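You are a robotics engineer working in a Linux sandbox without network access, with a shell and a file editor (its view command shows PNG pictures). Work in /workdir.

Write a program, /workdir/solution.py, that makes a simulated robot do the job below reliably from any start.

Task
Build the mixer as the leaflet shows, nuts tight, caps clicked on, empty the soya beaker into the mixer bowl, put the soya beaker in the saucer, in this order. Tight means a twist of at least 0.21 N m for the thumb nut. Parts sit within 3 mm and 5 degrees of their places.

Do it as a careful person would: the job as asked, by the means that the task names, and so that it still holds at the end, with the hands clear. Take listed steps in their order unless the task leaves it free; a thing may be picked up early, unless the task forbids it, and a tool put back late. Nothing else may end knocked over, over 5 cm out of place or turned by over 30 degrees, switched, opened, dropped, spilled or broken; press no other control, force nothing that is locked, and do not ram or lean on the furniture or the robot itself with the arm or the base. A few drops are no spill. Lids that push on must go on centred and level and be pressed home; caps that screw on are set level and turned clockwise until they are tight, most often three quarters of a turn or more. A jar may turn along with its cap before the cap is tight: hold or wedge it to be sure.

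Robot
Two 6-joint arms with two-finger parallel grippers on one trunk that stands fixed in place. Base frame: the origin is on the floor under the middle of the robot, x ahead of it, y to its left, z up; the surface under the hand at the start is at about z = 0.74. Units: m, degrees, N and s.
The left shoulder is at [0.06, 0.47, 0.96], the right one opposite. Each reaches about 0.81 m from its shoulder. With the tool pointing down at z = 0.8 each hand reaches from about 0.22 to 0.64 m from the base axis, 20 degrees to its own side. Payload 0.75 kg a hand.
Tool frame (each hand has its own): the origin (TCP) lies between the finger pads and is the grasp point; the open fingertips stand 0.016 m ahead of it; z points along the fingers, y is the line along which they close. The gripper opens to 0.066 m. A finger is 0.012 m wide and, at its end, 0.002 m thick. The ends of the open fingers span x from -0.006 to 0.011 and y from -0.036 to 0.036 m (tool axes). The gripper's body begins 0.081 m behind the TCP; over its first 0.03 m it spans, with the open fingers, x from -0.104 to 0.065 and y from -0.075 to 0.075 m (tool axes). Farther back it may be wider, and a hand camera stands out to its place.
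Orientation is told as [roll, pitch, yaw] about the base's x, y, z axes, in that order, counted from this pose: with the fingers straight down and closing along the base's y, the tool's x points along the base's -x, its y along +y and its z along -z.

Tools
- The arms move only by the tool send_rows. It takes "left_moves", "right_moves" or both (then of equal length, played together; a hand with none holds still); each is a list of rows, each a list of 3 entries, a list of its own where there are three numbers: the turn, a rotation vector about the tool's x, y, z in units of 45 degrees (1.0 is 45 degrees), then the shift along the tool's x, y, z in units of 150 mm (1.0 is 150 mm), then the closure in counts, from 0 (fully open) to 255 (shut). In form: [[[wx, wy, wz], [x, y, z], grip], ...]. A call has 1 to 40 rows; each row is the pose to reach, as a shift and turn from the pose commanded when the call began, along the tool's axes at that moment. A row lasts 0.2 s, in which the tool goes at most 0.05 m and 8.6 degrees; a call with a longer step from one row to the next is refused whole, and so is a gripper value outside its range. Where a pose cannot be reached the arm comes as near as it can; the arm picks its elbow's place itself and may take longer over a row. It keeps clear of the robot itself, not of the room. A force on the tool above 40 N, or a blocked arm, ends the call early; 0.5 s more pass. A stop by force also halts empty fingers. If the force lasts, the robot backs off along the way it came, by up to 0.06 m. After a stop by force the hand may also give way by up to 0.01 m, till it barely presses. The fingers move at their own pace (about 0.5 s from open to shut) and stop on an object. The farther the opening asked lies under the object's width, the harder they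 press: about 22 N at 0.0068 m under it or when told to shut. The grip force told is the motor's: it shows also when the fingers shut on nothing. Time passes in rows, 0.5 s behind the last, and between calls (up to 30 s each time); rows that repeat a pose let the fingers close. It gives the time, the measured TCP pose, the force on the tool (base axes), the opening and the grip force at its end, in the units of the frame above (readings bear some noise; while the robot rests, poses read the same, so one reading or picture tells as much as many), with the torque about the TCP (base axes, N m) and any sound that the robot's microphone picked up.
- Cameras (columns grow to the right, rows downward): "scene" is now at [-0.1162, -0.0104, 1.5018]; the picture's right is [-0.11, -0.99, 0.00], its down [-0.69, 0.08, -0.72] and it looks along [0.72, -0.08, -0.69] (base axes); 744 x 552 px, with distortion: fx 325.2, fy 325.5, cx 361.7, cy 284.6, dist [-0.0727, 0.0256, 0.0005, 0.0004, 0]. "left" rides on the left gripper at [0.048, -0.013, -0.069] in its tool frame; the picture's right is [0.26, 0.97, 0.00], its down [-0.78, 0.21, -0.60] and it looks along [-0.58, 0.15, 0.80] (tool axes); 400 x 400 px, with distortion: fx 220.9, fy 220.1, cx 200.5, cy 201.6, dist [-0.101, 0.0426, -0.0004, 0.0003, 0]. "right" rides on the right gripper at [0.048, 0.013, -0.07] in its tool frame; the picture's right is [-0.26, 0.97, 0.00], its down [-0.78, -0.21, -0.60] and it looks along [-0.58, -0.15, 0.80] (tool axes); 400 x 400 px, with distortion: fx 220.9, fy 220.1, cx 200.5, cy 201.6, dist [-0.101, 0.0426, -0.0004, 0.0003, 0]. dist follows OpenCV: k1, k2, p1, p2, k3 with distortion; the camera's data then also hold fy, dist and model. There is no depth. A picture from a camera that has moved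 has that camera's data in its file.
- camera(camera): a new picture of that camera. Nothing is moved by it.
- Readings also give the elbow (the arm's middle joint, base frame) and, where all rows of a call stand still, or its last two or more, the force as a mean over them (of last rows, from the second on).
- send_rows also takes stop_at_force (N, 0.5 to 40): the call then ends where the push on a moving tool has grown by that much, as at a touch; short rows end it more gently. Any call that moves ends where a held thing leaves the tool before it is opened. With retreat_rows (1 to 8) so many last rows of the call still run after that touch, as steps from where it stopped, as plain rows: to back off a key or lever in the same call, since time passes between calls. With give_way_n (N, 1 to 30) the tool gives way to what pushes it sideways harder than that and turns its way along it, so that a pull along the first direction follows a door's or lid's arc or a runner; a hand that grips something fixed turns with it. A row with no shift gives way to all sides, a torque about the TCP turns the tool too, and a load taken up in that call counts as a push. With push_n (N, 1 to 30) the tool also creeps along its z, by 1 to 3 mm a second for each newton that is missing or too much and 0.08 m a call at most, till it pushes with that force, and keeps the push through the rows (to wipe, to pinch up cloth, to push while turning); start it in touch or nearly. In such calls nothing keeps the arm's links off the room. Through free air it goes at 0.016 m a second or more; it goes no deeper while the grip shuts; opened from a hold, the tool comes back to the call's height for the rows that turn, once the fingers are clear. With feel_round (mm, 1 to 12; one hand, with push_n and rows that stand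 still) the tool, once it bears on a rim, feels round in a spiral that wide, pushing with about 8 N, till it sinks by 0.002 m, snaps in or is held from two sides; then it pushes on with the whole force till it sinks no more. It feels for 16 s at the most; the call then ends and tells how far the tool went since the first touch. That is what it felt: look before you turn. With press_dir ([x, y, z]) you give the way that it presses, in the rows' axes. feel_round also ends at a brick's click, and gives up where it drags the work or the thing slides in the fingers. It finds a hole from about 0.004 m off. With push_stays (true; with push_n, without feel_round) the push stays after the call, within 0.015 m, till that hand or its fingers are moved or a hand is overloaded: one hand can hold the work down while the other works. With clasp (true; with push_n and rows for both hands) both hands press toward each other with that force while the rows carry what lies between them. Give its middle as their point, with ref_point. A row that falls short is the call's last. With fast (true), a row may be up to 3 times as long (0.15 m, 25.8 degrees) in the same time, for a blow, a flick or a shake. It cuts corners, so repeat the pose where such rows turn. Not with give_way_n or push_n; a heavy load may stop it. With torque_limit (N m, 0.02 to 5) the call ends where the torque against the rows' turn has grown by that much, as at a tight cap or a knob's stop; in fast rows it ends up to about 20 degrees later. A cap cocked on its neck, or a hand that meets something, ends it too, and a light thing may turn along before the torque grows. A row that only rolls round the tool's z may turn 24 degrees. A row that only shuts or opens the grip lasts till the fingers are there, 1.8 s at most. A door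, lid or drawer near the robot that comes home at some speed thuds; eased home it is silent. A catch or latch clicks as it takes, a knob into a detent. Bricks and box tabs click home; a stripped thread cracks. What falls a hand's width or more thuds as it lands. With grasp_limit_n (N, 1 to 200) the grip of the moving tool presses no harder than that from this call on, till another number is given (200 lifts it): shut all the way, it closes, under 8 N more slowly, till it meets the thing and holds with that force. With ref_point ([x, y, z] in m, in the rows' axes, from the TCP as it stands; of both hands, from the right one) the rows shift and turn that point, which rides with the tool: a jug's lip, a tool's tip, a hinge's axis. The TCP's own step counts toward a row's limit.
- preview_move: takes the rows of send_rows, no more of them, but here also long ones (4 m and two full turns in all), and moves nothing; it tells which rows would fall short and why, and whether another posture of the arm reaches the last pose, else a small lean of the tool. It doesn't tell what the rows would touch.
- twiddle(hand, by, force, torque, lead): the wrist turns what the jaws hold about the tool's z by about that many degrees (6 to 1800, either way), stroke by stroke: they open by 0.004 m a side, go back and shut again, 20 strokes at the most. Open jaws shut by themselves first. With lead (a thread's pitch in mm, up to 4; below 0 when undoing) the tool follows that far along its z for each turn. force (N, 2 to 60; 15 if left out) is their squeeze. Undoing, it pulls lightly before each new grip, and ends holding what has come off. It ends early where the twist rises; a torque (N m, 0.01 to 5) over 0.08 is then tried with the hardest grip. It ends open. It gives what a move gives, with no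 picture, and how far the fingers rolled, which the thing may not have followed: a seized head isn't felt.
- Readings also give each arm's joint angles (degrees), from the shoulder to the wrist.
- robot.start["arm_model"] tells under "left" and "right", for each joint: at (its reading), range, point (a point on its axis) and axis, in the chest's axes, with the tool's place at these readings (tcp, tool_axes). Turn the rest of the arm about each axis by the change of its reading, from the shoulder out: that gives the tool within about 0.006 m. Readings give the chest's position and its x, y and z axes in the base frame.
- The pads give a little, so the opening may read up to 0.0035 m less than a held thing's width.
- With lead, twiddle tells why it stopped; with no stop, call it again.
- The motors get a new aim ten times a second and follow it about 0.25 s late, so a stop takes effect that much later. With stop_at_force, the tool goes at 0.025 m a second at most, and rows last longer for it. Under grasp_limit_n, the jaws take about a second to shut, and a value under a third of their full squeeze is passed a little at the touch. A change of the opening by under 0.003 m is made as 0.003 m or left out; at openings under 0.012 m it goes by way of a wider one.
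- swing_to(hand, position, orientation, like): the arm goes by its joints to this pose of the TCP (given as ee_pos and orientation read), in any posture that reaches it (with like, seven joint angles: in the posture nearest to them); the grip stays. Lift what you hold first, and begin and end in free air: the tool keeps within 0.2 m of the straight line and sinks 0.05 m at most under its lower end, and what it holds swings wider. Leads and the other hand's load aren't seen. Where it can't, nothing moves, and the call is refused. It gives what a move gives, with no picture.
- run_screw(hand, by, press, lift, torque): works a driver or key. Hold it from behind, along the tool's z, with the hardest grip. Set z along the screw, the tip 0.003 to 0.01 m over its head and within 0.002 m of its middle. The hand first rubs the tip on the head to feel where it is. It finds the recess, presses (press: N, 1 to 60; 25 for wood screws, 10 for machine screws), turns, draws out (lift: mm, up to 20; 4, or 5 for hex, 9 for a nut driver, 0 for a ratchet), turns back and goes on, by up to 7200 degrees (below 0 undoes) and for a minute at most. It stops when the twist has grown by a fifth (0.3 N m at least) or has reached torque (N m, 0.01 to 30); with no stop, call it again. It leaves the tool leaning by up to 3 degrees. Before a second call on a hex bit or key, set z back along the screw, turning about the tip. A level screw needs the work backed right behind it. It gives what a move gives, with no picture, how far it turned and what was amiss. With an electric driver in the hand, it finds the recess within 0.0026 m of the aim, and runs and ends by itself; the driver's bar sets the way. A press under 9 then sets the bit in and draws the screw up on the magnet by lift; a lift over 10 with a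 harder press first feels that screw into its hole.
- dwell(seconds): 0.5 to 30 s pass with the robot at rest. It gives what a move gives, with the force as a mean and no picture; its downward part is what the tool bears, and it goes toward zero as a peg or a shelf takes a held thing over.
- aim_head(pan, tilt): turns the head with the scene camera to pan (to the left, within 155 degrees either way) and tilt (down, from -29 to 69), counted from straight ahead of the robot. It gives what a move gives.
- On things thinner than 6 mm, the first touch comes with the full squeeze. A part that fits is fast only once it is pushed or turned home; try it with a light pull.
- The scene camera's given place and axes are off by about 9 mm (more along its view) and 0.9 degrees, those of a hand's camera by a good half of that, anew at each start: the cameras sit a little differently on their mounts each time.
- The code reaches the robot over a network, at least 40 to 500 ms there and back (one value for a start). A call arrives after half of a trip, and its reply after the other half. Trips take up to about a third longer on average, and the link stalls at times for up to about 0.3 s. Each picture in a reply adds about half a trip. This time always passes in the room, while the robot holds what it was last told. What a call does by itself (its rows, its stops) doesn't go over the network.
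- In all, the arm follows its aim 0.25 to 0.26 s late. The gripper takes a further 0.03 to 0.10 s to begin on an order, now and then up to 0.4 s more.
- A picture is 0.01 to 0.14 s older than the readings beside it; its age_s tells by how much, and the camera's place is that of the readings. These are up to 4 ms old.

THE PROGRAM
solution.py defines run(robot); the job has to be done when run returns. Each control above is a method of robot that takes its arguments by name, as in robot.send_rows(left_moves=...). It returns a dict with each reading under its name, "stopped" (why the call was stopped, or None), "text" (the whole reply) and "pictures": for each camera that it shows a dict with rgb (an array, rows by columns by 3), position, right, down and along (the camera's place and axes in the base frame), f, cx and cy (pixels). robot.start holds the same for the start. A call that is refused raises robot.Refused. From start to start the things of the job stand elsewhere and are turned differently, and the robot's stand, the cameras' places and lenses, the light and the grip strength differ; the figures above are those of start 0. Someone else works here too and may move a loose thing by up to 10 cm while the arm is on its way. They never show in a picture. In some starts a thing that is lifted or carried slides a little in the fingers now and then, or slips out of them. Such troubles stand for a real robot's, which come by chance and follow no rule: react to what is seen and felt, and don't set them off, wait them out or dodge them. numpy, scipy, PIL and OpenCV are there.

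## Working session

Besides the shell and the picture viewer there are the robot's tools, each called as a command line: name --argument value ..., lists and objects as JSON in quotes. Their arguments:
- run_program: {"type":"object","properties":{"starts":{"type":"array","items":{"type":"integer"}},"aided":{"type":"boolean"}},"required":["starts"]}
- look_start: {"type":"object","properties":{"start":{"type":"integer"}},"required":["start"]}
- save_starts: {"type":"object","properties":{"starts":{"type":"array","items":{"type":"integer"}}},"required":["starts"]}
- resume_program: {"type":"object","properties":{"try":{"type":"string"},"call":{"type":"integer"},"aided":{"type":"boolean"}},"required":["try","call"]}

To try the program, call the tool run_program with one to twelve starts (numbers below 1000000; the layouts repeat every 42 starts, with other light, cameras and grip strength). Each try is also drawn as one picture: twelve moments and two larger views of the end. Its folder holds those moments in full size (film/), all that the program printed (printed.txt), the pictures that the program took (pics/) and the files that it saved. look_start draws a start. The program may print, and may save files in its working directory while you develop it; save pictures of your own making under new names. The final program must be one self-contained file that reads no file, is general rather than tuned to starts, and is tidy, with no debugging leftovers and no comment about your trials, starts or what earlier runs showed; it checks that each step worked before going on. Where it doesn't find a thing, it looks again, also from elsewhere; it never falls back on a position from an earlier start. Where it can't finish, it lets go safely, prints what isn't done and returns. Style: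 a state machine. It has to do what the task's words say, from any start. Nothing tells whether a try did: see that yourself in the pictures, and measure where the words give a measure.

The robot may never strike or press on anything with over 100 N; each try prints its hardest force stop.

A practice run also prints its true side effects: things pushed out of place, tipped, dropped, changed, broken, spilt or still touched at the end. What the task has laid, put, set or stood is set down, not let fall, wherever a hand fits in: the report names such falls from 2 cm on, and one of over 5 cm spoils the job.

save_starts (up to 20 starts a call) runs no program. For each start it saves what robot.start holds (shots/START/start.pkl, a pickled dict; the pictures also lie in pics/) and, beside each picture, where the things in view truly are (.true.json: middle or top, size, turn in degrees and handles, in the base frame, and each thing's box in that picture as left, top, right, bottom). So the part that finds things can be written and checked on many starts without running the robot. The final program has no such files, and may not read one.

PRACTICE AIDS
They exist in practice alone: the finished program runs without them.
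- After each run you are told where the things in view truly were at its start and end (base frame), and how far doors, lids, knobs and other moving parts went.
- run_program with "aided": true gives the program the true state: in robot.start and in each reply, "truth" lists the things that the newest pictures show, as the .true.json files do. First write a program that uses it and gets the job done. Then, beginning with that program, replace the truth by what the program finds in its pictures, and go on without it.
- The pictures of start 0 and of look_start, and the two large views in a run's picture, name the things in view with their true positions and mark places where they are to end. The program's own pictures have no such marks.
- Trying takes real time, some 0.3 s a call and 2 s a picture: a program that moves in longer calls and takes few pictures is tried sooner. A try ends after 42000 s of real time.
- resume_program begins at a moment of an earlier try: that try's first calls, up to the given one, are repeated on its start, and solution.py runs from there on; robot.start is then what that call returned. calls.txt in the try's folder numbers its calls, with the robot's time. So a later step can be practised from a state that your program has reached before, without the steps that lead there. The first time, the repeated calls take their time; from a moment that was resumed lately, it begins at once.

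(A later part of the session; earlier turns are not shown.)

```bash
cd /workdir && cat src/z_job.py
```

```text
# ---------------------------------------------------------------------------
# The job, as a state machine
# ---------------------------------------------------------------------------

# The leaflet's steps: the part, its parent, and in mm its x and z on that and its Seat's three heights.
LEAFLET = [
    ("bowl", "stand", 0, 14, 6, 6, 1.5),
    ("paddle", "bowl", 0, 4, 16, 16, 1.5),
    ("sleeve", "stand", POST_X, 14, 123, 123, 1.5),
    ("sleeve", "stand", -POST_X, 14, 123, 123, 1.5),
    ("bridge", "stand", 0, 109, 28, 44, 1.5),
    ("bush", "bridge", 0, 0, 42, 42, 1.5),
    ("nut", "stand", POST_X, 119, 18, 18, 9),
    ("nut", "stand", -POST_X, 119, 18, 18, 9),
    ("crank", "paddle", 0, 111, 22, 22, 1.5),
    ("crank cap", "crank", CRANK_PIN_X, 12, 22, 22, 9),
    ("shaft cap", "paddle", 0, 122, 11, 11, 7),
]
SURVEY = {"left": [(0.34, 0.28), (0.58, 0.28), (0.52, 0.04), (0.34, 0.06)],
          "right": [(0.34, -0.52), (0.6, -0.5), (0.62, -0.27), (0.58, -0.05), (0.34, -0.04), (0.36, -0.27)]}
MOST_SETBACKS = 14
MOST_SEARCHES = 4


class Step:
    """One part to fit, and how far that has got."""

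    def __init__(self, world, name, parent, x, z, *heights):
        self.name, self.thing, self.seated, self.done, self.presses = name, None, False, False, 0
        self.seat = Seat(world[parent], pose(p=(x * MM, 0, z * MM)), *np.array(heights) * MM)

    @property
    def miss(self):
        return (self.thing.local - self.seat.local)[:3, 3]

    def undo(self):
        self.thing, self.seated, self.done = None, False, False


class Job:
    """Each state is a method that returns the next one."""

    def __init__(self, robot):
        self.robot, self.world = robot, World()
        self.hands = self.left, self.right = [Hand(robot, self.world, side) for side in ("left", "right")]
        self.left.other, self.right.other = self.right, self.left
        self.stand, self.beaker, self.saucer = (self.world[name] for name in ("stand", "beaker", "saucer"))
        self.steps = [Step(self.world, *entry) for entry in LEAFLET]
        self.building_place, self.plan = None, None
        self.gathered = self.stand_placed = self.room_made = self.emptied = self.beaker_placed = self.inspected = False
        self.setbacks, self.surveys, self.searches, self.stagings = Counter(), 0, Counter(), Counter()

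    def run(self):
        state = self.wake
        while state:
            try:
                state = state()
            except (Setback, self.robot.Refused) as setback:
                print("Setback:", setback)
                self.setbacks[self.left_to_do()[:1]] += 1
                state = self.recover if self.setbacks[self.left_to_do()[:1]] < MOST_SETBACKS else self.give_up

    # What is known

    @property
    def step(self):
        return next((step for step in self.steps if not step.done), None)

    @property
    def lost(self):
        return [thing for thing in self.world.things if thing.loose and (not thing.known or thing.missed > 1)
                and self.searches[thing] < MOST_SEARCHES]

    def left_to_do(self):
        return tuple(["fit the " + step.name for step in self.steps if not step.done] +
                     ["empty the beaker"] * (not self.emptied) + ["put the beaker in the saucer"] * (not self.beaker_placed))

    def nearest_hand(self, point):
        return self.left if point[1] > 0.04 else self.right

    def destination(self, thing):
        """Where a thing is to go once the stand is at the building place."""
        step = next((step for step in self.steps if step.name == thing.name and not step.thing), None)
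        if thing is self.stand:
            return self.building_place
        if thing is self.beaker:
            return raised(self.saucer.pose, SAUCER_FLOOR)
        return self.destination(step.seat.parent) @ step.seat.local if step else thing.pose

    def targets(self, step):
        """The poses that will do for a step's part. The crank is to lie along the bridge."""
        seated = step.seat.parent.pose @ step.seat.local
        if step.name != "crank":
            return KINDS[step.name].alike(seated)
        return [T for T in KINDS["paddle"].alike(seated) if abs(T[:3, 0] @ self.stand.pose[:3, 0]) > 0.7]

    # States

    def wake(self):
        for hand in self.hands:
            hand.wake()
        return self.survey

    def choose(self):
        step = self.step
        if self.lost:
            return self.seek
        if not all(thing.known for thing in self.world.things if thing.name not in ("board", "leaflet")
                   if thing.name in (step and step.name, "stand") or not step):
            return self.give_up
        if not self.gathered:
            return self.gather
        if not self.stand_placed:
            return self.walk_stand
        if not self.room_made:
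            return self.make_room
        if step:
            return self.fetch if not step.seated else self.tighten_nut if step.name == "nut" else self.press_cap
        if not self.emptied:
            return self.empty_beaker
        return self.place_beaker if not self.beaker_placed else self.inspect if not self.inspected else self.finish

    def survey(self):
        """Looks over the whole table, from other places each time, and finds what isn't known."""
        views, shift = [], rot_z(2.4 * self.surveys)[:, 0] * 0.05 * bool(self.surveys)
        self.surveys += 1
        for hand in sorted(self.hands, key=lambda hand: hand.parked):
            for xy in SURVEY[hand.side]:
                with contextlib.suppress(NoViewpoint):
                    views.append(hand.peer(np.r_[xy, TABLE_Z] + shift, 0.36, unit(6 * shift - UP), high=True))
        for thing in self.lost:
            if thing.name == "bowl" and self.surveys == 1:
                measure_table(self.world, views)
            self.searches[thing] = 0 if find(thing, views) else self.searches[thing] + 1
        return self.choose

    def seek(self):
        """Looks for a lost thing round about where it was; after that, everywhere."""
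        thing = self.lost[0]
        if self.searches[thing]:
            return self.survey
        self.searches[thing], thing.known, views = 1, False, []
        point = np.r_[thing.middle[:2], TABLE_Z]
        for offset in ((0, 0, 0), (-0.05, 0.06, 0), (-0.05, -0.06, 0)):
            with contextlib.suppress(NoViewpoint):
                views.append(self.nearest_hand(point).peer(point + offset, 0.32, high=True))
        if views and find(thing, views, 0.65):
            self.searches[thing] = 0
        return self.choose

    def gather(self):
        """Drags in the parts that lie where neither hand can take them."""
        for thing in self.world.standing():
            if thing.kind.pinches and remoteness(self.hands, thing.middle) > 0.02:
                self.examine(thing)
                if not plan_carry(self.hands, thing, thing.pose, [thing.pose], LIFT, rough=True) and self.drag_in(thing):
                    return self.choose
        self.gathered = True
        return self.choose

    def walk_stand(self):
        """Clears the stand's way and swings it on by one pull, till it stands well for the work."""
        self.building_place = self.stand.pose
        self.world.reserved = [(MIXER, self.building_place)]
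        self.stagings[self.stand] += 1
        tried = set()
        for _, swings, in_the_way in plan_walks(self.hands, self.stand):
            if not swings or self.stagings[self.stand] > 30:
                self.stand_placed, self.gathered = True, False
                return self.choose
            attempt = *swings[0][:3], *in_the_way
            pulling = attempt not in tried and plan_pull(self.hands, self.stand, swings[0], *in_the_way)
            tried.add(attempt)
            if pulling:
                break
        else:
            raise Setback("the stand can't be drawn nearer")
        self.building_place = pose_at(swings[-1].places[-1])
        self.world.reserved = [(MIXER, self.building_place)] + [
            (self.stand.shape, pose_at(place)) for swing in swings for place in swing.places[::2]]
        if in_the_way:
            self.stage_any(in_the_way)
        else:
            hand, grasp = pulling
            pull(hand, self.stand, swings[0], grasp)
            hand.look(self.stand)
            hand.peer(self.stand.middle, 0.3, wanted=[self.stand])
        return self.choose

    def make_room(self):
        """Moves away the parts that the finished mixer would put out of reach."""
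        for thing in self.world.standing():
            near = plate_distances(place_of(self.stand.pose), thing.middle[None, :2])[0] < 0.14 + thing.shape.radius
            if near and thing.kind.pinches and thing.name not in ("bowl", "paddle") and self.stagings[thing] < 2:
                self.examine(thing)
                if not plan_carry(self.hands, thing, thing.pose, thing.kind.alike(self.destination(thing)), LIFT, foresee=True):
                    with contextlib.suppress(NoWay):
                        self.stage_any([thing])
                        return self.choose
        self.room_made = True
        return self.choose

    def fetch(self):
        """Picks up the next part, or first moves it to where that is easier."""
        step, plans = self.step, []
        things = [step.thing] if step.thing else [thing for thing in self.world.all(step.name) if thing.loose]
        thing = min(things, key=lambda thing: (self.stagings[thing], norm(thing.middle - self.right.shoulder)))
        self.examine(thing)
        targets, rise = self.targets(step), step.seat.rise + 0.02
        plan = plan_carry(self.hands, thing, thing.pose, targets, rise)
        if thing.loose and (not plan or plan.cost > 6 and self.stagings[thing] < 2):
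            staging = plan_staging(self.hands, thing, self.right, targets, rise)
            if staging and (not plan or staging.cost + 2.5 < plan.cost):
                self.stage(thing, staging)
                return self.choose
        if not plan:
            if not self.drag_in(thing):
                self.clear_round(thing)
            return self.choose
        self.plan, step.thing = plan, None
        (pick_up if thing.loose else take_hold)(thing, plan)
        return self.fit

    def fit(self):
        """Brings the held part down to its seat and lets it go there."""
        step, hand = self.step, self.plan.hand
        fitting = Fitting(hand, step.seat, self.plan)
        self.left.clicked = self.right.clicked = False
        if not fitting.engaged:
            fitting.approach()
            if not fitting.find_way_in(step.seat.entry):
                raise Setback("the %s does not find its way in" % step.name)
        fitting.work_down()
        if step.name == "crank":
            fitting.turn_along(self.stand)
        step.thing = hand.held
        fitting.let_go()
        return self.check_seat

    def check_seat(self):
        """Makes sure by eye that the part sits where it belongs."""
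        step = self.step
        if not self.shows(step.thing):
            step.thing.attach(self.world.estimator)
            step.thing.known = False
            step.undo()
            raise Setback("the %s does not show in its place" % step.name)
        if step.miss[2] > step.seat.proud + 1.5 * MM or norm(step.miss[:2]) > 4 * MM:
            raise Setback("the %s is not home" % step.name)
        step.seated, step.done = True, step.seat.proud < 3 * MM
        return self.choose

    def tighten_nut(self):
        step = self.step
        step.seated = step.done = tighten(self.right, step.thing, step.seat)
        if not step.done:
            raise Setback("the nut did not get tight")
        return self.choose

    def press_cap(self):
        step = self.step
        press(self.right, step.thing)
        step.presses += 1
        step.done = any(hand.clicked for hand in self.hands) or step.presses > 2 and step.miss[2] < MM
        if not step.done:
            step.seated = step.presses % 3 > 0
            raise Setback("the %s did not click" % step.name)
        return self.choose

    def empty_beaker(self):
        """Pours with whichever hand can; hands the beaker over to the right one by way of the table if need be."""
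        beaker, self.beaker_placed = self.beaker, False
        starts = {hand: pouring_starts(hand, beaker, self.stand) for hand in self.hands}
        plans = [plan_carry([hand], beaker, beaker.pose, start[0], 0.0, start[1]) for hand, start in starts.items() if start]
        plan = min(filter(None, plans), key=first, default=None)
        if not plan:
            start = starts[self.right]
            self.stage(beaker, start and plan_staging(self.hands, beaker, self.right, start[0], 0.0, start[1]))
            return self.choose
        origin = beaker.pose
        pick_up(beaker, plan)
        pour(plan.hand, self.stand)
        self.emptied = True
        if plan.hand is self.right:
            set_down(plan.hand, origin, (origin @ plan.grasp.held)[:3, :3])
        return self.place_beaker

    def place_beaker(self):
        """Stands the beaker in the saucer, and looks into it."""
        beaker, hand = self.beaker, self.left
        targets = beaker.kind.alike(raised(self.saucer.pose, SAUCER_FLOOR))
        if not beaker.held:
            plan = plan_carry([hand], beaker, beaker.pose, targets, LIFT)
            if not plan:
                self.stage(beaker, plan_staging(self.hands, beaker, hand, targets, LIFT))
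                return self.choose
            pick_up(beaker, plan)
        set_down(hand, *easiest_target(hand, targets, self.saucer), self.saucer)
        view = hand.peer(apply(beaker.pose, UP * 0.085), 0.17, wanted=[beaker, self.saucer])
        if beaker.missed or norm((beaker.pose - self.saucer.pose)[:2, 3]) > 0.015:
            raise Setback("the beaker does not stand in the saucer")
        self.beaker_placed, self.emptied = True, not shows_beans(view, beaker)
        if not self.emptied:
            raise Setback("there are still beans in the beaker")
        return self.choose

    def inspect(self):
        """A last look at the whole mixer."""
        self.inspected = True
        for step in self.steps:
            if step.name != "bush" and not self.shows(step.thing) or norm(step.miss) > 3 * MM:
                print("In doubt: the %s may not sit as it should" % step.name)
        return self.choose

    def recover(self):
        """Gets the hands free and empty again."""
        for hand in self.hands:
            if not hand.parked:
                hand.relax()
                if hand.held:
                    self.unload(hand)
                else:
                    hand.set_grip(max(hand.gap, 0.02), 2)
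                    hand.withdraw()
        return self.choose

    def give_up(self):
        for hand in self.hands:
            with contextlib.suppress(Setback, self.robot.Refused):
                if hand.held:
                    self.unload(hand)
        return self.finish()

    def finish(self):
        for hand in self.hands:
            with contextlib.suppress(Setback, self.robot.Refused):
                hand.park()
        print("Not done: " + ", ".join(self.left_to_do()) if self.left_to_do() else "The job is done.")

    # Actions that several states share

    def examine(self, thing):
        """Looks from close by at a thing that may have toppled, from above and toward one of its ends."""
        if thing.kind.topples and thing.loose and not thing.examined and (thing.name != "sleeve" or thing.pose[2, 2] < 0.9):
            hand = self.nearest_hand(thing.middle)
            outward = unit((thing.middle - hand.shoulder) * [1, 1, 0])
            axis = thing.pose[:3, 2] * np.sign(thing.pose[:3, 2] @ outward) if abs(thing.pose[2, 2]) < 0.5 else outward
            thing.known = False
            views = [hand.peer(thing.middle, 0.135 + thing.shape.radius, sight) for sight in (-UP, unit(axis - UP))]
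            if not make_out(thing, views):
                raise Setback("the %s is not where it was seen" % thing.name)

    def shows(self, thing):
        """Looks at a part on the mixer from up to three sides. True as soon as it shows."""
        hand = self.nearest_hand(thing.middle)
        outward = unit((thing.middle - hand.shoulder) * [1, 1, 0])
        for turn in (0, 50, -50):
            with contextlib.suppress(NoViewpoint):
                hand.peer(thing.middle, 0.14 + thing.shape.radius, unit(rot_z(turn * DEG) @ outward - 0.8 * UP))
                if hand.look(thing.parent, thing) or hand.seen[thing]:
                    return True
        return False

    def stage(self, thing, plan):
        self.stagings[thing] += 1
        if not plan or self.stagings[thing] > 8:
            raise NoWay("there is no handier place for the %s" % thing.name)
        pick_up(thing, plan)
        set_down(plan.hand, plan.target, (plan.target @ plan.grasp.held)[:3, :3])

    def stage_any(self, things):
        """Moves the first of the things that can be taken to a handier place."""
        for thing in things:
            self.examine(thing)
            finisher = self.left if thing.name in ("bowl", "beaker") else self.right
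            plan = plan_staging(self.hands, thing, finisher, thing.kind.alike(self.destination(thing)), LIFT)
            if plan:
                self.stage(thing, plan)
            if plan or self.drag_in(thing):
                return
            thing.stuck += 1
        raise NoWay("the %s can't be moved" % things[0].name)

    def drag_in(self, thing):
        """Drags a remote thing to where it is easier to take, if that can be done."""
        plan = thing.loose and not thing.kind.vessel and self.stagings[thing] < 8 and plan_drag(self.hands, thing)
        if plan:
            self.stagings[thing] += 1
            drag(thing, plan)
        return bool(plan)

    def clear_round(self, thing):
        """Moves a neighbour away from a thing that the fingers can't get at."""
        back = inv(thing.pose)
        gaps = {other: thing.shape.distance(apply(back @ other.pose, other.shape.cloud), 0.15)
                for other in self.world.standing(thing) if other.loose and other.kind.pinches}
        near = sorted((other for other in gaps if gaps[other] < 0.15), key=lambda other: gaps[other] + 0.03 * self.stagings[other])
        if not near:
            raise NoWay("the %s can't be taken" % thing.name)
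        self.world.reserved.append((thing.shape, thing.pose))
        self.stage_any(near)

    def unload(self, hand):
        """Lifts what a hand holds clear of the mixer and sets it on the table."""
        thing = hand.held
        over_mixer = plate_distances(place_of(self.stand.pose), thing.middle[None, :2])[0] == 0
        hand.lift(max(TABLE_Z + 0.16 - thing.pose[2, 3], 0.01) if over_mixer else 0.02)
        hand.check()
        hand.look(thing)
        put_aside(hand)


def run(robot):
    Job(robot).run()
```

```bash
cd /workdir && cat src/i_hand.py
```

```text
# ---------------------------------------------------------------------------
# The hands: looking, travelling, taking hold and letting go
# ---------------------------------------------------------------------------

PAD_X = 1.5 * MM
TIP = np.array([4, 0, 16]) * MM
VIEWING_TURNS = [rot_z(yaw * DEG) @ rot_y(lean * DEG) @ rot_x(tip * DEG) @ TOOL_DOWN
                 for yaw in range(0, 360, 15) for lean in range(-45, 61, 15) for tip in (0, -20, 20)]


def backed(T, distance):
    return T @ pose(p=(0, 0, -distance))


# A way to take a thing: the tool's pose in the thing's frame as it is held, and as the fingers come in.
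Grasp = namedtuple("Grasp", "held entry pinch lean")


def grasps(kind, T, rough=False):
    """The ways to pinch a thing that lies at T. Rough ones may also come in tipped to a side."""
    upright, back = T[:3, :3], inv(T)
    if not kind.period and abs(T[2, 2]) < 0.99:
        upright = upright @ rot_z(heading(T[2, :2]))
    for pinch in kind.pinches:
        y, point = upright @ pinch.closing, T[:3, 3] + upright @ pinch.point
        if pinch.rough <= rough and abs(y[2] - (pinch.closing[2] if abs(pinch.closing[2]) < 0.5 else 0)) < 0.12:
            down, pads = unit(y * y[2] - UP), pose(p=[-PAD_X, 0, -pinch.depth])
            for lean, tip in itertools.product(pinch.leans, (0, -11, 11) if pinch.rough else (0,)):
                z = down * np.cos(lean * DEG) + cross(y, down) * np.sin(lean * DEG)
                at = back @ pose(np.column_stack([cross(y, z), y, z]), point)
                yield Grasp(at @ pads, at @ pose(rot_x(tip * DEG)) @ pads, pinch, np.hypot(lean, 4 * tip))


class Hand(Arm):
    def __init__(self, robot, world, side):
        super().__init__(robot, world.estimator, side)
        self.world, self.parked = world, True
        self.home = pose(TOOL_DOWN, [0.33, -0.42 * self.sign, 1.08])

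    def wake(self):
        """Goes to its resting place and finds out how its camera is mounted."""
        self.swing(self.home)
        self.read(self.robot.dwell(seconds=1))
        self.camera = Camera(self)
        for gap in (0.066, 0.03, 0.066):
            self.set_grip(gap, 2)
            self.camera.calibrate()

    # Looking

    def look(self, *wanted, others=3):
        """Takes a picture and fits the wanted things in it, and the largest others. True if all wanted showed."""
        view = self.view = self.camera.shoot()
        sizes = {}
        for thing in self.world.things:
            if thing.known and thing not in wanted and not thing.held and thing.name != "leaflet":
                shown = view.pixels_of(apply(thing.pose, thing.shape.edges[::12, :3]))[1]
                sizes[thing] = shown.mean() * np.sqrt(thing.shape.radius) / norm(thing.middle - view.pose[:3, 3]) ** 2
        largest = [thing for thing in sorted(sizes, key=sizes.get, reverse=True)[:others] if sizes[thing] > 0.3]
        self.seen = {thing: observe(view, thing, thing in wanted) for thing in [*largest, *wanted]}
        return all(self.seen[thing] for thing in wanted)

    def viewpoints(self, point, distance, sight=-UP, high=False):
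        """Tool poses with their costs, best first, from which the camera sees a point, as nearly along sight
        as may be. High ones keep away from wherever a thing might stand."""
        ray = self.camera.local[:3, :3] @ unit([0, -0.15, 1])
        extras = np.array([0] if high else [0, 0.035, 0.08])
        poses = np.array([pose(R, point - R @ (self.camera.local[:3, 3] + ray * (distance + extra)))
                          for extra in extras for R in VIEWING_TURNS])
        costs = self.strain(poses) + (np.arccos(np.minimum(poses[:, :3, :3] @ ray @ sight, 1)) / (30 * DEG)) ** 2
        costs += 0.1 * np.abs(self.readings_for(poses) - self.q).sum(1) + 40 * extras.repeat(len(VIEWING_TURNS))
        if high:
            costs[(poses[:, 2, 3] < TABLE_Z + 0.19) | (poses[:, 0, 3] > 0.56)] = np.inf
        obstacles = self.world.obstacles()
        screens = [(thing.shape, inv(thing.pose)) for thing in self.world.standing()
                   if thing.shape.distance(apply(inv(thing.pose), [point]), 1.0) > 0]
        for k in np.argsort(costs)[:np.isfinite(costs).sum()]:
            eye = apply(poses[k], self.camera.local[:3, 3])
            hidden = not high and any(shape.hides(apply(back, eye), apply(back, [point + unit(eye - point) * 0.015]),
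                                                  4 * MM)[0] for shape, back in screens)
            if not hidden and self.clearance(obstacles, poses[k], self.OPENING) > 0.024:
                yield costs[k], poses[k]

    def peer(self, point, distance, sight=-UP, high=False, wanted=()):
        """Goes where the camera sees the point, and looks. Returns the view."""
        for _, T in itertools.islice(self.viewpoints(point, distance, sight, high), 15):
            if self.route(T):
                self.travel(T)
                if self.grip:
                    self.set_grip(self.OPENING)
                self.look(*wanted)
                return self.view
        raise NoViewpoint("the %s hand finds no place to look from" % self.side)

    def view_cost(self, T):
        """Grows as the camera sees the fingertips more from the side than from above."""
        sight = T[..., 2, :3] @ unit([-0.048, 0, 0.08])
        return (np.maximum(0, np.arccos(np.clip(-sight, -1, 1)) - 35 * DEG) / (25 * DEG)) ** 2

    # Travelling

    def clearance(self, obstacles, T, gap=None, load=True):
        shape = hand_shape(round((self.gap if gap is None else gap) / MM))
        least = obstacles.clearance(shape, T)
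        if T[0, 3] < 0.42 and T[2, 3] < 1.0:
            x, y, z = apply(self.chain(self.readings_for(T))[0], shape.cloud).T
            trunk = np.maximum(x - 0.178, z - 0.84)
            shoulder = np.maximum(np.hypot(x - 0.06, np.abs(y) - 0.47) - 0.12, z - 0.98)
            least = min(least, trunk.min(), shoulder.min())
        if T[2, 2] > -0.95 and T[2, 3] - T[2, 2] * self.HAND < TABLE_Z + 0.24:
            _, axes, points = self.chain(self.readings_for(T))
            forearm = pose(np.column_stack([cross(axes[1], axes[3]), axes[1], axes[3]]), points[3])
            least = min(least, obstacles.clearance(FOREARM, forearm))
        if self.held and load:
            least = min(least, obstacles.clearance(self.held.shape, T @ self.held.local))
        return least

    def keeps_clear(self, obstacles, path, margin):
        return all(self.clearance(obstacles, self.tool_at(q)) > margin for q in path)

    def way_up(self, obstacles, T, height):
        """Readings from T up to a height with room to spare; drawn back, in or off the wall if need be."""
        margin = min(5 * MM, self.clearance(obstacles, T) - MM)
        inward = unit((self.shoulder - T[:3, 3]) * [1, 1, 0])
        for back, pull, aside in ((0, 0, 0), (0, 0.02, 0), (0, 0.05, 0), (0, 0, 0.03), (0.035, 0, 0), (0, 0.09, 0),
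                                  (0.035, 0.05, 0), (0.02, 0, 0.06), (0, 0.15, 0)):
            foot = backed(T, back)
            top = pose(T[:3, :3], foot[:3, 3] + [0, aside, max(0, height - foot[2, 3])] + inward * pull)
            if self.solve(top, -2 * DEG) is not None and self.clearance(obstacles, top) > 0.022:
                legs = self.straight(foot, start=T), self.straight(top, start=foot)
                if all(legs) and self.keeps_clear(obstacles, legs[0] + legs[1], margin):
                    return [self.readings_for(T)] + legs[0] * (1 + bool(back)) + legs[1]
        return None

    def joint_ways(self, a, b):
        """Ways between two postures by the joints: the direct one, then some that swerve from the wall."""
        for swerve in np.outer([0, 10 * DEG, 20 * DEG], np.eye(6)[0]):
            corners, path = [a, a + swerve, b + swerve, b], []
            for p, q in zip(corners, corners[1:]):
                count = int(np.ceil(np.abs((q - p) * [0.6, 0.6, 0.5, 0.25, 0.25, 0.15]).max() / 0.02))
                path += [p + (q - p) * (k + 1) / count for k in range(count)]
            yield path + [b]

    def level_ways(self, A, B):
        """Ways between two tool poses on which a vessel stays level, turning either way round."""
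        gap = B[:3, :3] @ A[:3, :3].T
        yaw = np.arctan2(gap[1, 0] - gap[0, 1], gap[0, 0] + gap[1, 1])
        rest = rot_log(rot_z(-yaw) @ gap)
        for bulge, turn in itertools.product((0, 0.08, -0.08, 0.16, 0.24), (yaw, yaw - np.copysign(2 * np.pi, yaw))):
            shares = np.linspace(0, 1, 2 + int(max(norm((B - A)[:3, 3]) + 2 * abs(bulge), 0.2 * abs(turn)) / 0.02))
            poses = np.array([pose(rot_z(turn * s) @ rot_exp(rest * s) @ A[:3, :3], (A + (B - A) * s)[:3, 3]) for s in shares])
            poses[:, :2, 3] += unit(poses[:, :2, 3] - self.shoulder[:2]) * bulge * np.sin(np.pi * shares)[:, None]
            path = self.readings_for(poses)
            if ((path > self.LOWEST - 2 * DEG) & (path < self.HIGHEST + 2 * DEG)).all() and (
                    np.abs(np.diff(path, axis=0)).max() < 25 * DEG):
                yield list(path[1:])

    def route(self, goal):
        """Legs of readings that lead clear of everything to goal, or None."""
        start, obstacles = self.pose, self.world.obstacles()
        gap = pose_gap(goal, start)
        if norm(gap[:3]) + 0.15 * norm(gap[3:]) < 0.09:
            path = self.straight(goal, 0.012)
            margin = min(8 * MM, self.clearance(obstacles, start) - MM, self.clearance(obstacles, goal) - MM)
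            if path and self.keeps_clear(obstacles, path, margin):
                return [path]
        ends = []
        for height in np.arange(min(start[2, 3], goal[2, 3]), 1.16, 0.025):
            up = self.way_up(obstacles, start, height)
            down = up and self.way_up(obstacles, goal, height)
            if down:
                level = self.held and self.held.kind.vessel
                ways = self.level_ways(*map(self.tool_at, (up[-1], down[-1]))) if level else self.joint_ways(up[-1], down[-1])
                ends.append((up, ways, down))
                across = next(ways, None)
                if across and self.keeps_clear(obstacles, across, 0.02):
                    return [up[1:], across, down[-2::-1]]
        for up, ways, down in ends:
            for across in ways:
                if self.keeps_clear(obstacles, across, 0.018):
                    return [up[1:], across, down[-2::-1]]
        return None

    def park(self):
        if not self.parked:
            self.travel(self.home)
            self.parked = True

    def travel(self, goal):
        """Goes clear of everything to goal. The other hand makes way first."""
        self.other.park()
        self.parked = False
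        legs = self.route(goal) if self.solve(goal) is not None else None
        if legs is None:
            raise Setback("no clear way for the %s hand" % self.side)
        stride = 1 if self.held and self.held.name == "beaker" else 2
        self.follow([q for leg in legs for q in leg[stride - 1:-1:stride] + leg[-1:] * 2])
        self.check()

    def check(self):
        """Raises a setback if the last move was cut short or the load is gone."""
        if self.held and self.gap < self.held_gap - max(3 * MM, 0.2 * self.held_gap):
            thing, self.held = self.held, None
            thing.attach(self.estimator)
            thing.known = False
            raise Setback("the %s slipped out of the fingers" % thing.name)
        if self.stopped:
            raise Setback("the %s arm was stopped: %s" % (self.side, self.stopped))

    # Taking hold and letting go

    def access(self, T, pinch, around, everything):
        """The opening, the way back and the least clearance with which the tool can come in to T, or None."""
        for extra in (20 * MM, 13 * MM, 8 * MM)[2 * (pinch.width == HUB_WALL * MM):]:
            opening = min(self.OPENING, pinch.width + extra)
            least = self.clearance(around, T, opening, False)
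            if least < 0.8 * MM:
                continue
            for distance in (0.02, 0.04, 0.06, 0.08, 0.1):
                above = backed(T, distance)
                if self.solve(above) is None or self.clearance(around, above, opening, False) < 3 * MM:
                    break
                if distance > 0.03 and self.clearance(everything, above, opening, False) > min(12 * MM, extra / 2):
                    return opening, distance, least
        return None

    def take(self, thing, grasp):
        """Closes the fingers on the thing, and tells the filter where that leaves it in the hand."""
        pinch = self.pinch = grasp.pinch
        self.set_grip(0, 2)
        if abs(self.gap - pinch.width) > 4.5 * MM:
            self.set_grip(min(pinch.width + 12 * MM, self.OPENING), 2)
            thing.examined = False
            raise Setback("the fingers did not close on the %s as meant" % thing.name)
        local, R = inv(self.pose) @ thing.pose, inv(grasp.held)[:3, :3]
        if not thing.kind.period and not pinch.closing[2]:
            R = rot_between(R[:, 2], local[:3, 2] * [1, 0, 1]) @ R
        point = apply(grasp.held, [PAD_X, 0, pinch.depth])
        A = np.eye(6)
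        A[:3, 3:] = skew(R @ point)
        thing.reset(self, pose(R, apply(local, point) * [1, 0, 1] - R @ point),
                    A @ variances([1.5, 0.5, 1.5], [1.5, 2.5, 1.5]) @ A.T)
        self.held, self.held_gap = thing, self.gap

    def let_go(self):
        thing, self.held = self.held, None
        thing.attach(self.estimator)
        self.set_grip(min(self.pinch.width + (7 if self.pinch.width == HUB_WALL * MM else 12) * MM, self.OPENING), 2)

    def lift(self, height):
        """Goes straight up, drawing in toward the shoulder where the reach asks for it."""
        inward = unit((self.shoulder - self.pose[:3, 3]) * [1, 1, 0])
        goals = (nudged(self.pose, np.r_[UP + inward * share, 0, 0, 0] * height) for share in (0, 0.2, 0.5, 1))
        self.move(next((goal for goal in goals if self.straight(goal)), self.pose), 0.012)

    def withdraw(self, distance=0.035):
        """Draws the open fingers back along themselves."""
        if self.straight(backed(self.pose, distance)):
            self.move(backed(self.pose, distance), 0.012)
        else:
            self.lift(distance)
```

```bash
cd /workdir && cat src/j_carry.py
```

```text
# ---------------------------------------------------------------------------
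# Carrying: choosing a grasp that suits both ends of the way, picking up, setting down
# ---------------------------------------------------------------------------

Plan = namedtuple("Plan", "cost hand grasp opening back target")
LIFT = 0.035
HOVER = 4 * MM
HOPELESS = 25.0
SAUCER_FLOOR = 4.5 * MM


def carrying_costs(hand, ways, start, targets, rise, finesse, extra=None):
    """How awkward it is for the arm to go with each grasp (rows) from start to each target (columns).
    extra gives a further cost for the tool's poses at the targets."""
    at_start = start @ np.array([way.entry for way in ways])
    cost = (0.5 * hand.strain(at_start) + 0.1 * hand.strain(raised(at_start, LIFT)) + 0.3 * hand.view_cost(at_start) +
            [0.3 * (way.lean / 45) ** 2 + 0.5 * way.pinch.rough for way in ways])
    costs, some = np.full((len(ways), len(targets)), np.inf), np.isfinite(cost)
    at_end = targets[None] @ np.array([way.held for way in ways])[some, None]
    roll = hand.readings_for(at_end)[..., 5] - hand.readings_for(at_start[some])[:, None, 5]
    costs[some] = cost[some, None] + 0.05 * np.abs(roll) + finesse * (
        0.5 * hand.strain(at_end) + 0.5 * hand.strain(raised(at_end, rise)) + hand.view_cost(at_end) +
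        2 * (1 + at_end[..., 2, 2])) + (extra(at_end) if extra else 0)
    return costs


def exit_room(hand, around, T, pinch, rise):
    """How near the hand comes to other things as it comes down to T, opens and draws back."""
    opening = min(pinch.width + 8 * MM, hand.OPENING)
    poses = [raised(T, height) for height in (0, rise / 2, rise)] + [backed(T, 0.025)]
    return min(hand.clearance(around, P, opening, False) for P in poses)


def carries_level(hand, A, B):
    """Whether the hand can get from A to B, high over the table, without tipping what it holds."""
    def top(T, height, pull):
        return pose(T[:3, :3], np.r_[T[:2, 3] + unit(hand.shoulder[:2] - T[:2, 3]) * pull, height])

    return any(any(hand.level_ways(top(A, height, pull), top(B, height, pull)))
               for height in (0.98, 1.05) for pull in (0, 0.04))


def plan_carry(hands, thing, start, targets, rise, extra=None, rough=False, foresee=False):
    """The best way to take the thing from start to one of the targets, coming down from rise above it."""
    world, targets, ways = thing.world, np.array(targets), list(grasps(thing.kind, start, rough))
    if not ways:
        return None
    costs = np.array([carrying_costs(hand, ways, start, targets, rise, 0.4 if rough else 1, extra) for hand in hands])
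    around, near_start = world.obstacles(thing), world.obstacles(thing, foresee=foresee)
    everything = world.obstacles(thing, foresee=foresee)
    everything.add(thing.shape, start)
    entries, exits, best = {}, {}, None
    for h, i, j in zip(*np.unravel_index(np.argsort(costs, None)[:np.isfinite(costs).sum()], costs.shape)):
        hand, way, cost = hands[h], ways[i], costs[h, i, j]
        if best and cost > best.cost or len(exits) > 500:
            break
        if (h, i) not in entries:
            entries[h, i] = hand.access(start @ way.entry, way.pinch, near_start, everything)
        if entries[h, i]:
            end = raised(targets[j] @ way.held, 2 * MM * rough)
            key = h, way.pinch.width, np.round(end, 2).tobytes()
            if key not in exits:
                exits[key] = exit_room(hand, around, end, way.pinch, rise)
            opening, back, least = entries[h, i]
            cost += 0.3 * (soft(least, 6 * MM, 0) + soft(exits[key], 6 * MM, 0) + soft(opening - way.pinch.width, 0.02, 0))
            if exits[key] > 0.3 * MM and (not best or cost < best.cost) and (
                    not thing.kind.vessel or carries_level(hand, start @ way.held, end)):
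                best = Plan(cost, hand, way, opening, back, targets[j])
    return best


def free_spots(thing, R, room_map, shoulder, most):
    """Poses, with their costs, in which the thing may be put aside, turned by R."""
    shape, xy = thing.shape, CELLS[::3, ::3].reshape(-1, 2)
    footprint = (shape.cloud[::max(1, len(shape.cloud) // 60)] - shape.centre) @ R[:2].T
    room = read_map(room_map, xy[:, None] + footprint).min(1)
    reach = np.linalg.norm(xy - shoulder[:2], axis=1)
    costs = 0.5 * ((reach - 0.42) / 0.12) ** 2 + 2 * soft(room, 0.05, 0.012) ** 2 + soft(xy[:, 0], 0.32, 0.26)
    costs[(room < 0.012) | (xy[:, 0] < 0.27) | (reach > 0.72)] = np.inf
    for _ in range(most):
        k = costs.argmin()
        if np.isfinite(costs[k]):
            yield costs[k], resting_pose(shape, R, xy[k], TABLE_Z)
            costs[np.linalg.norm(xy - xy[k], axis=1) < 0.06] = np.inf


def ways_to_rest(thing):
    """Upright, and on its side as well unless it stands upright now; in every heading that matters.
    A thing that stands on its head need only be tipped so far that it comes to lie."""
    kind = thing.kind
    turns = [rot_z(yaw * DEG) for yaw in range(0, round(kind.period / DEG) or 1, 15)]
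    if kind.topples and thing.pose[2, 2] < 0.5:
        lying = rot_y((110 if thing.pose[2, 2] < -0.7 else 90) * DEG)
        turns += [rot_z(yaw * DEG) @ lying for yaw in range(0, 360, 30)]
    return turns


def plan_staging(hands, thing, finisher, targets, rise, extra=None):
    """The best way to put the thing where it is handier for the finishing hand to take it on to the targets.
    The plan's cost is that of both ways."""
    room_map, targets, spots = thing.world.room_map(thing), np.array(targets), []
    for R in ways_to_rest(thing):
        ways = list(grasps(thing.kind, pose(R)))
        for cost, T in free_spots(thing, R, room_map, finisher.shoulder, 60 if not thing.kind.period and R[2, 2] > 0.9 else 8):
            onward = carrying_costs(finisher, ways, T, targets[::1 if extra else 1 + len(targets) // 12], rise, 1, extra).min()
            spots.append([cost + min(onward, HOPELESS - 5 * T[2, 2]), T, cost, False])
    for _ in range(12):
        spots = sorted(spots, key=first)[:150]
        poses = [(T, spot) for spot in spots for T in thing.kind.alike(spot[1])]
        plan = spots and plan_carry(hands, thing, thing.pose, [T for T, _ in poses], LIFT,
                                    lambda _: np.array([spot[0] for _, spot in poses]), rough=True)
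        if not plan:
            return None
        spot = next(spot for T, spot in poses if (T == plan.target).all())
        if spot[3]:
            break
        onward = plan_carry([finisher], thing, spot[1], targets, rise, extra, foresee=True)
        cost = spot[2] + (onward.cost if onward else HOPELESS - 5 * spot[1][2, 2])
        plan, worse = plan._replace(cost=plan.cost + cost - spot[0]), cost > spot[0] + 0.7
        spot[0], spot[3] = cost, True
        if not worse:
            break
    return plan


def remoteness(hands, point):
    """How far a point lies too far out, or too close to the trunk, for an easy grasp."""
    return max(min(norm((point - hand.shoulder)[:2]) for hand in hands) - 0.62, 0.28 - point[0], 0)


def plan_drag(hands, thing):
    """A way to drag a remote thing toward the wrist: pinched anyhow, or the bridge by shut fingers in its hub."""
    around, everything = thing.world.obstacles(thing), thing.world.obstacles()
    hooked, options = thing.name == "bridge", []
    points = np.unique([pinch.point for pinch in thing.kind.pinches[:1 if hooked else None]], axis=0)
    opening, floor = 0.0 if hooked else 0.06, thing.world.floor_at(thing.middle)
    for point, yaw, lean in itertools.product(apply(thing.pose, points), ALL_ROUND, (15, 30, 38, 45, -15, -30)):
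        R = rot_z(yaw * DEG) @ rot_y(-lean * DEG) @ TOOL_DOWN
        T = pose(R, point - R @ [PAD_X, 0, 10 * MM])
        T = raised(T, floor + 2.5 * MM - apply(T, hand_shape(0).corners)[:, 2].min())
        for hand, length in itertools.product(hands, (0.02, 0.04, 0.07)):
            shift = np.r_[-unit(R[:2, 2]) * length, 0, 0, 0, 0]
            gain = remoteness(hands, thing.middle) - remoteness(hands, thing.middle + shift[:3])
            if gain > 0.012 and hand.solve(T) is not None and hand.solve(nudged(T, shift), DEG) is not None:
                options.append((np.abs(hand.readings_for(T)[[1, 5]]) @ [2, 0.1] + length - 20 * gain, hand, T, shift))
    for cost, hand, T, shift in sorted(options, key=first):
        ways = [(nudged(T, shift * share), raised(nudged(thing.pose, shift * share), 4 * MM)) for share in (0.3, 0.6, 1)]
        if (hand.clearance(around if hooked else everything, T, opening) > MM and hand.solve(backed(T, 0.04)) is not None and
                all(min(hand.clearance(around, P, opening), around.clearance(thing.shape, Q)) > MM for P, Q in ways)):
            entry = inv(thing.pose) @ T
            return Plan(cost, hand, Grasp(entry, entry, None, 0), opening, 0.04, nudged(thing.pose, shift))
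    return None


def drag(thing, plan):
    """Drags the thing along the table. It may turn in the fingers, so it has to be found anew."""
    hand, shift = plan.hand, np.r_[(plan.target - thing.pose)[:2, 3], 0, 0, 0, 0]
    reach_for(thing, plan)
    hand.set_grip(0, 2)
    thing.reset(thing.estimator, plan.target, variances(10, 10))
    thing.known = thing.examined = False
    hand.move(nudged(hand.pose, shift), 0.006)
    hand.set_grip(plan.opening, 2)
    hand.withdraw()


def reach_for(thing, plan):
    """Brings the fingers round the thing, looking at it twice on the way."""
    hand, planned = plan.hand, thing.pose

    def goal(back):
        return backed(thing.pose @ plan.grasp.entry, back)

    def confirm():
        if not hand.look(thing, others=2) and not hand.look(thing, others=0):
            thing.known = False
            raise Setback("the %s is not where it was seen" % thing.name)
        if norm(thing.pose[:3, 3] - planned[:3, 3]) > 12 * MM:
            raise Setback("the %s lies elsewhere than planned for" % thing.name)

    hand.set_grip(plan.opening)
    hand.travel(goal(plan.back))
    confirm()
    hand.settle(goal(plan.back), across=2.5 * MM, along=8 * MM, lean=3 * DEG, tries=2)
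    hand.move(goal(0.018))
    hand.check()
    confirm()
    hand.settle(goal(0.018), across=1.2 * MM, along=5 * MM, lean=1.5 * DEG, tries=3)
    hand.move(goal(0), 0.01)
    hand.settle(goal(0), across=1.2 * MM, along=1.0 * MM, lean=1.5 * DEG, tries=3)
    hand.check()


def take_hold(thing, plan):
    reach_for(thing, plan)
    plan.hand.take(thing, plan.grasp)


def pick_up(thing, plan):
    hand, world, start = plan.hand, thing.world, thing.pose
    take_hold(thing, plan)
    if thing.name == "sleeve" and start[2, 2] > 0.9 and start[2, 3] > TABLE_Z + 4 * MM:
        world.pegs.append((PEG, start))
    hand.lift(LIFT)
    hand.check()
    hand.look(thing, others=1)


def resting_tool_pose(thing, target, tool_axes):
    """The tool's pose, near the planned turn tool_axes, that holds the thing as it would rest at target."""
    R = target[:3, :3] if thing.kind.period else tool_axes @ thing.local[:3, :3]
    R = rot_between(R[:, 2], target[:3, 2]) @ R
    return pose(R, apply(target, thing.shape.centre) - R @ thing.shape.centre) @ inv(thing.local)


def set_down(hand, target, tool_axes, support=None):
    """Lowers what the hand holds till it rests at target, lets go and draws back."""
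    thing, around = hand.held, [support] if support else []
    local = inv(support.pose) @ target if support else target

    def goal(height):
        return raised(resting_tool_pose(thing, support.pose @ local if support else local, tool_axes), height)

    hand.travel(goal(LIFT))
    if not hand.look(*around, thing) and support and support.missed:
        support.known = False
        raise Setback("the %s is not where it was seen" % support.name)
    hand.move(goal(HOVER + 2 * MM), 0.01)
    hand.check()
    foot = apply(thing.local, thing.shape.centre)
    hand.settle(goal(0), foot, across=2 * MM, along=3 * MM, lean=1.5 * DEG, tries=3, hover=HOVER + 2 * MM)
    for _ in range(3):
        aim = min(apply(hand.pose, foot)[2], apply(goal(0), foot)[2]) - 6 * MM
        hand.dip(foot, apply(hand.pose, foot)[2] - aim)
        hand.check()
        if apply(hand.pose, foot)[2] > aim + 2.5 * MM:
            break
    hand.relax()
    hand.let_go()
    thing.reset(thing.estimator, resting_pose(thing.shape, rot_between(thing.pose[:3, 2], target[:3, 2]) @ thing.pose[:3, :3],
                                              thing.middle[:2], TABLE_Z + SAUCER_FLOOR * bool(support)),
                variances([2.5, 2.5, 0.2 + bool(support)], [0.05, 0.05, 3]))
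    hand.withdraw()
    thing.known = hand.look(thing)
    thing.examined = thing.known and target[2, 2] > 0.9


def easiest_target(hand, targets, support):
    """Of the poses in which the held thing may be set on a support, the one that suits the arm best, and the tool's axes."""
    obstacles = hand.world.obstacles(support)
    tools = np.array(targets) @ inv(hand.held.local)
    costs = hand.strain(tools) + hand.strain(raised(tools, LIFT)) + hand.view_cost(tools)
    for k in np.argsort(costs)[:np.isfinite(costs).sum()]:
        if exit_room(hand, obstacles, tools[k], hand.pinch, LIFT) > 0 and hand.route(raised(tools[k], LIFT)):
            return targets[k], tools[k][:3, :3]
    raise NoWay("the %s can't be set down as it is held" % hand.held.name)


def put_aside(hand):
    """Sets what the hand holds on a free spot, the same way up as it is held."""
    thing, world = hand.held, hand.world
    room_map, obstacles, options = world.room_map(), world.obstacles(), []
    axis = thing.pose[:3, 2]
    level = UP if axis[2] > 0.7 or not thing.kind.topples else -UP if axis[2] < -0.7 else axis * [1, 1, 0]
    for yaw in range(0, 360, 20):
        R = rot_z(yaw * DEG) @ rot_between(axis, level) @ thing.pose[:3, :3]
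        for cost, target in free_spots(thing, R, room_map, hand.shoulder, 12):
            T = target @ inv(thing.local)
            options.append((cost + hand.strain(T) + hand.strain(raised(T, LIFT)), target, T))
    for cost, target, T in sorted(options, key=first)[:60]:
        if cost < np.inf and exit_room(hand, obstacles, T, hand.pinch, LIFT) > 0 and hand.route(raised(T, LIFT)):
            return set_down(hand, target, T[:3, :3])
    raise Setback("there is no free spot for the %s" % thing.name)
```

```bash
cd /workdir && cat src/k_seat.py
```

```text
# ---------------------------------------------------------------------------
# Fitting a held part onto a pin or into a hole, tightening nuts, pressing caps home
# ---------------------------------------------------------------------------

# Where a part belongs: its pose on a parent, the height over that pose at which it first has to
# find its way in, the height from which it comes down, and how high it may stay when let go.
Seat = namedtuple("Seat", "parent local entry rise proud")

SEARCH = [np.zeros(3)] * 2 + [rot_z(a * DEG)[:, 0] * r * MM for r, turns in
                              ((1.4, (0, 180, 60, 240, 120, 300)), (0, (0,)), (2.5, range(30, 1100, 135)),
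                               (3.4, range(0, 1080, 108)))
                              for a in turns]
PITCH = 1.25 * MM


class Fitting:
    """Brings the part in a hand down to its seat."""

    def __init__(self, hand, seat, plan):
        self.hand, self.seat, self.thing = hand, seat, hand.held
        self.local = inv(seat.parent.pose) @ plan.target
        self.tool_axes = (plan.target @ plan.grasp.held)[:3, :3]
        self.offset, self.rattles = np.zeros(3), 0

    @property
    def foot(self):
        return self.thing.local[:3, 3]

    @property
    def height(self):
        return (self.thing.pose - self.seat.parent.pose @ self.local)[2, 3]

    @property
    def engaged(self):
        """Whether the part is already on its pin or in its hole."""
        off = (self.thing.pose - self.seat.parent.pose @ self.local)[:3, 3]
        return norm(off[:2]) < 4 * MM and off[2] < self.seat.entry - 3 * MM

    def goal(self, height):
        """The tool's pose that holds the part upright at a height over its seat."""
        seated = self.seat.parent.pose @ self.local
        R = seated[:3, :3] if self.thing.kind.period else self.tool_axes @ self.thing.local[:3, :3]
        return pose(rot_between(R[:, 2], UP) @ R, seated[:3, 3] + self.offset + UP * height) @ inv(self.thing.local)

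    def look(self):
        return self.hand.look(self.seat.parent, self.thing, others=4)

    def approach(self):
        """Comes in by way of a place from which the camera sees past the part to its seat."""
        hand, seat = self.hand, self.seat
        above = self.goal(seat.rise + 0.02)
        aside = nudged(above, np.r_[unit(above[:3, 0] * [1, 1, 0]) * -0.025, 0, 0, 0])
        if hand.solve(aside) is not None and hand.clearance(hand.world.obstacles(), aside) > 8 * MM and hand.route(aside):
            hand.travel(aside)
            self.look()
        hand.travel(self.goal(seat.rise + 0.02))
        self.look()
        hand.move(self.goal(seat.rise + 0.006))
        hand.check()
        self.look()
        if seat.rise > seat.entry + MM:
            hand.settle(self.goal(seat.rise + HOVER), self.foot, across=1.2 * MM, tries=3)
            hand.move(self.goal(seat.entry + HOVER), 0.008, contact=True)
            hand.check()
            self.look()

    def find_way_in(self, entry, depth=7 * MM):
        """Pecks at the entry, on and then around where it is seen, until the part sinks in."""
        hand, middle, rims = self.hand, self.offset, [entry]
        for count, offset in enumerate(SEARCH):
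            self.offset = middle + offset
            hand.settle(self.goal(entry), self.foot, across=0.7 * MM, along=2 * MM, tries=4, hover=HOVER)
            hand.dip(self.foot, self.height - entry + depth)
            hand.check()
            if entry - 0.6 * depth < self.height < np.median(rims) - 1.2 * MM:
                hand.dip(self.foot, 1.5 * depth)
                hand.check()
            self.pecked(entry)
            if self.height < max(entry - 0.6 * depth, 1.5 * MM):
                self.offset = middle + 0.8 * offset
                return True
            rims.append(self.height)
            hand.dip(self.foot, -HOVER)
            if count % 2 == 0:
                self.look()
        return False

    def pecked(self, entry):
        pass

    def sink(self):
        """Goes on down till the part is home or something stops it."""
        hand, proud = self.hand, self.seat.proud
        while self.height > proud + 6 * MM:
            aim = max(self.height - 20 * MM, proud)
            hand.move(self.goal(aim), 0.008, contact=True)
            hand.check()
            if self.height > aim + 4 * MM:
                break
        for push in (5 * MM, 10 * MM):
            hand.dip(self.foot, np.clip(self.height - proud + 2 * MM, 0, 5 * MM) + push)
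            hand.check()
            if self.height < proud:
                break
        hand.relax()

    def rattle(self, reach, turn, bearing=6 * MM):
        """Bears lightly on the part and sways it to and fro through the middle of its play."""
        hand, path = self.hand, []
        goal = self.goal(self.height - bearing)
        foot = apply(goal, self.foot)
        for k in range(25):
            sway = rot_z(k * 10 * DEG + self.rattles)[:, 0] * reach * np.sin(k * np.pi / 3)
            R = rot_z(turn * np.sin(k * np.pi / 4))
            path.append(hand.readings_for(pose(R, foot - R @ foot + sway) @ goal))
        self.rattles += 1
        hand.follow(path, contact=True)
        hand.check()

    def work_down(self):
        """Works the part down past every ledge on its way. True if it gets home."""
        for _ in range(6):
            self.sink()
            if self.height < self.seat.proud + 0.5 * MM:
                return True
            self.rattle(6 * MM, 2.5 * DEG * bool(self.thing.kind.period))
        return False

    def turn_along(self, stand):
        """Turns the part, and the shaft with it, till it lies along the stand."""
        self.look()
        turn = wrap(heading(stand.pose[:, 0]) - heading(self.thing.pose[:, 0]), np.pi)
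        if abs(turn) > 1.5 * DEG:
            self.seat.parent.local = self.seat.parent.local @ pose(rot_z(turn))
            self.seat.parent.loosen(variances(0, [0, 0, 3]))
            self.hand.move(self.hand.pose @ self.thing.local @ pose(rot_z(turn)) @ inv(self.thing.local), contact=True)

    def let_go(self):
        """Leaves the part on its parent, draws back and looks at it."""
        hand, thing, seat = self.hand, self.thing, self.seat
        height = max(self.height, 0)
        hand.let_go()
        R = self.local[:3, :3] if thing.kind.period else np.eye(3)
        thing.reset(seat.parent, pose(R, seat.local[:3, 3] + UP * height / 2),
                    variances([0.6, 0.6, 1 + height / MM], [0.4, 0.4, 2]))
        hand.withdraw()
        return hand.look(seat.parent, thing)


def tighten(hand, nut, seat):
    """Runs a nut down its thread stroke by stroke and then pulls it tight. True if it bears the twist."""
    stand, axis_point = seat.parent, np.array([0, 0, 12 * MM])
    height = np.clip((nut.local - seat.local)[2, 3], 0, 7 * MM)

    def over_nut(above, roll):
        T = raised(pose(TOOL_DOWN, apply(stand.pose, seat.local[:3, 3])), height + 19 * MM + above)
        for _ in range(2):
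            T = T @ pose(rot_z(roll - hand.readings_for(T)[5]))
        return T

    def roll(by, step, **options):
        start, count = hand.command.copy(), int(abs(by) / step) + 1
        sinking = np.eye(6)[1] * -PITCH / (2 * np.pi) / hand.levers(axis_point)[2, 1] * bool(options)
        return hand.send([start + (np.eye(6)[5] + sinking) * by * (k + 1) / count for k in range(count)], **options)

    hand.set_grip(0.042)
    hand.travel(over_nut(0.03, -150 * DEG))
    for stroke in range(14):
        hand.look(stand, nut, others=1)
        if stroke == 0:
            hand.settle(over_nut(0.03, -150 * DEG), axis_point, across=1.5 * MM, along=5 * MM, tries=2)
            hand.move(over_nut(0, -150 * DEG), 0.01)
        hand.settle(over_nut(0, -150 * DEG), axis_point, across=1.2 * MM, along=1.2 * MM, tries=3)
        hand.check()
        hand.set_grip(0, 2)
        if not 0.022 < hand.gap < 0.03:
            hand.set_grip(0.042, 2)
            raise Setback("the fingers did not close on the nut")
        if height > 6 * MM:
            hand.dip(axis_point, 4 * MM)
        start = hand.q[5]
        roll(295 * DEG, 12 * DEG, torque_limit=0.15)
        stopped, turned, twist = hand.stopped, hand.q[5] - start, 0.0
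        height = max(0.0, height - turned / (2 * np.pi) * PITCH)
        while stopped and hand.command[5] < hand.HIGHEST[5] and hand.q[5] - start - turned < 15 * DEG and twist < 0.42:
            hand.ramp(hand.command + np.eye(6)[5] * 3 * DEG, 1, 2)
            twist = max(twist, -hand.twist)
        hand.relax()
        hand.set_grip(0.042, 2)
        nut.local = raised(nut.local, height - (nut.local - seat.local)[2, 3])
        nut.loosen(variances([0, 0, 1.0], 0))
        if twist > 0.36:
            hand.withdraw()
            hand.look(stand, nut)
            return (nut.local - seat.local)[2, 3] < 2 * MM
        roll(-150 * DEG - hand.q[5], 22 * DEG)
        hand.check()
        hand.look(nut, others=0)
        height = np.clip((nut.local - seat.local)[2, 3], 0, 7 * MM)
    hand.withdraw()
    return False


def press(hand, cap):
    """Presses on a cap with the fingertips, harder and harder till it clicks."""
    obstacles, options = hand.world.obstacles(cap), []

    def on_top(R, above):
        return pose(R, apply(cap.pose, UP * cap.shape.corners[:, 2].max()) + UP * above - R @ TIP)

    for yaw, lean in itertools.product(range(0, 360, 20), (0, -8, 8, -15, 15)):
        T = on_top(rot_z(yaw * DEG) @ rot_y(lean * DEG) @ TOOL_DOWN, 0)
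        if hand.clearance(obstacles, raised(T, -8 * MM), 5 * MM) > 3 * MM:
            options.append((hand.strain(T) + hand.strain(raised(T, 0.03)) + hand.view_cost(T) + (lean / 10) ** 2, T))
    R = min(options, key=first, default=(0, hand.home))[1][:3, :3]
    hand.set_grip(0.03)
    hand.travel(on_top(R, 0.028))
    hand.move(on_top(R, 0.01))
    if not hand.look(cap.parent, cap) and not hand.look(cap):
        raise Setback("the %s does not show on its pin" % cap.name)
    hand.set_grip(5 * MM, 2)
    hand.settle(on_top(R, 0), TIP, across=0.8 * MM, hover=HOVER)
    hand.dip(TIP, 2 * HOVER)
    touch = apply(hand.pose, TIP)
    for force in range(4, 35, 3):
        hand.bear(hand.q, -UP * force, TIP)
        if hand.clicked and force > 8 or hand.stopped or norm((apply(hand.pose, TIP) - touch)[:2]) > 6 * MM:
            break
    hand.relax(4)
    hand.lift(0.02)
    hand.set_grip(0.03)
    cap.loosen(variances([0, 0, 4], 0))
    hand.look(cap.parent, cap)
```

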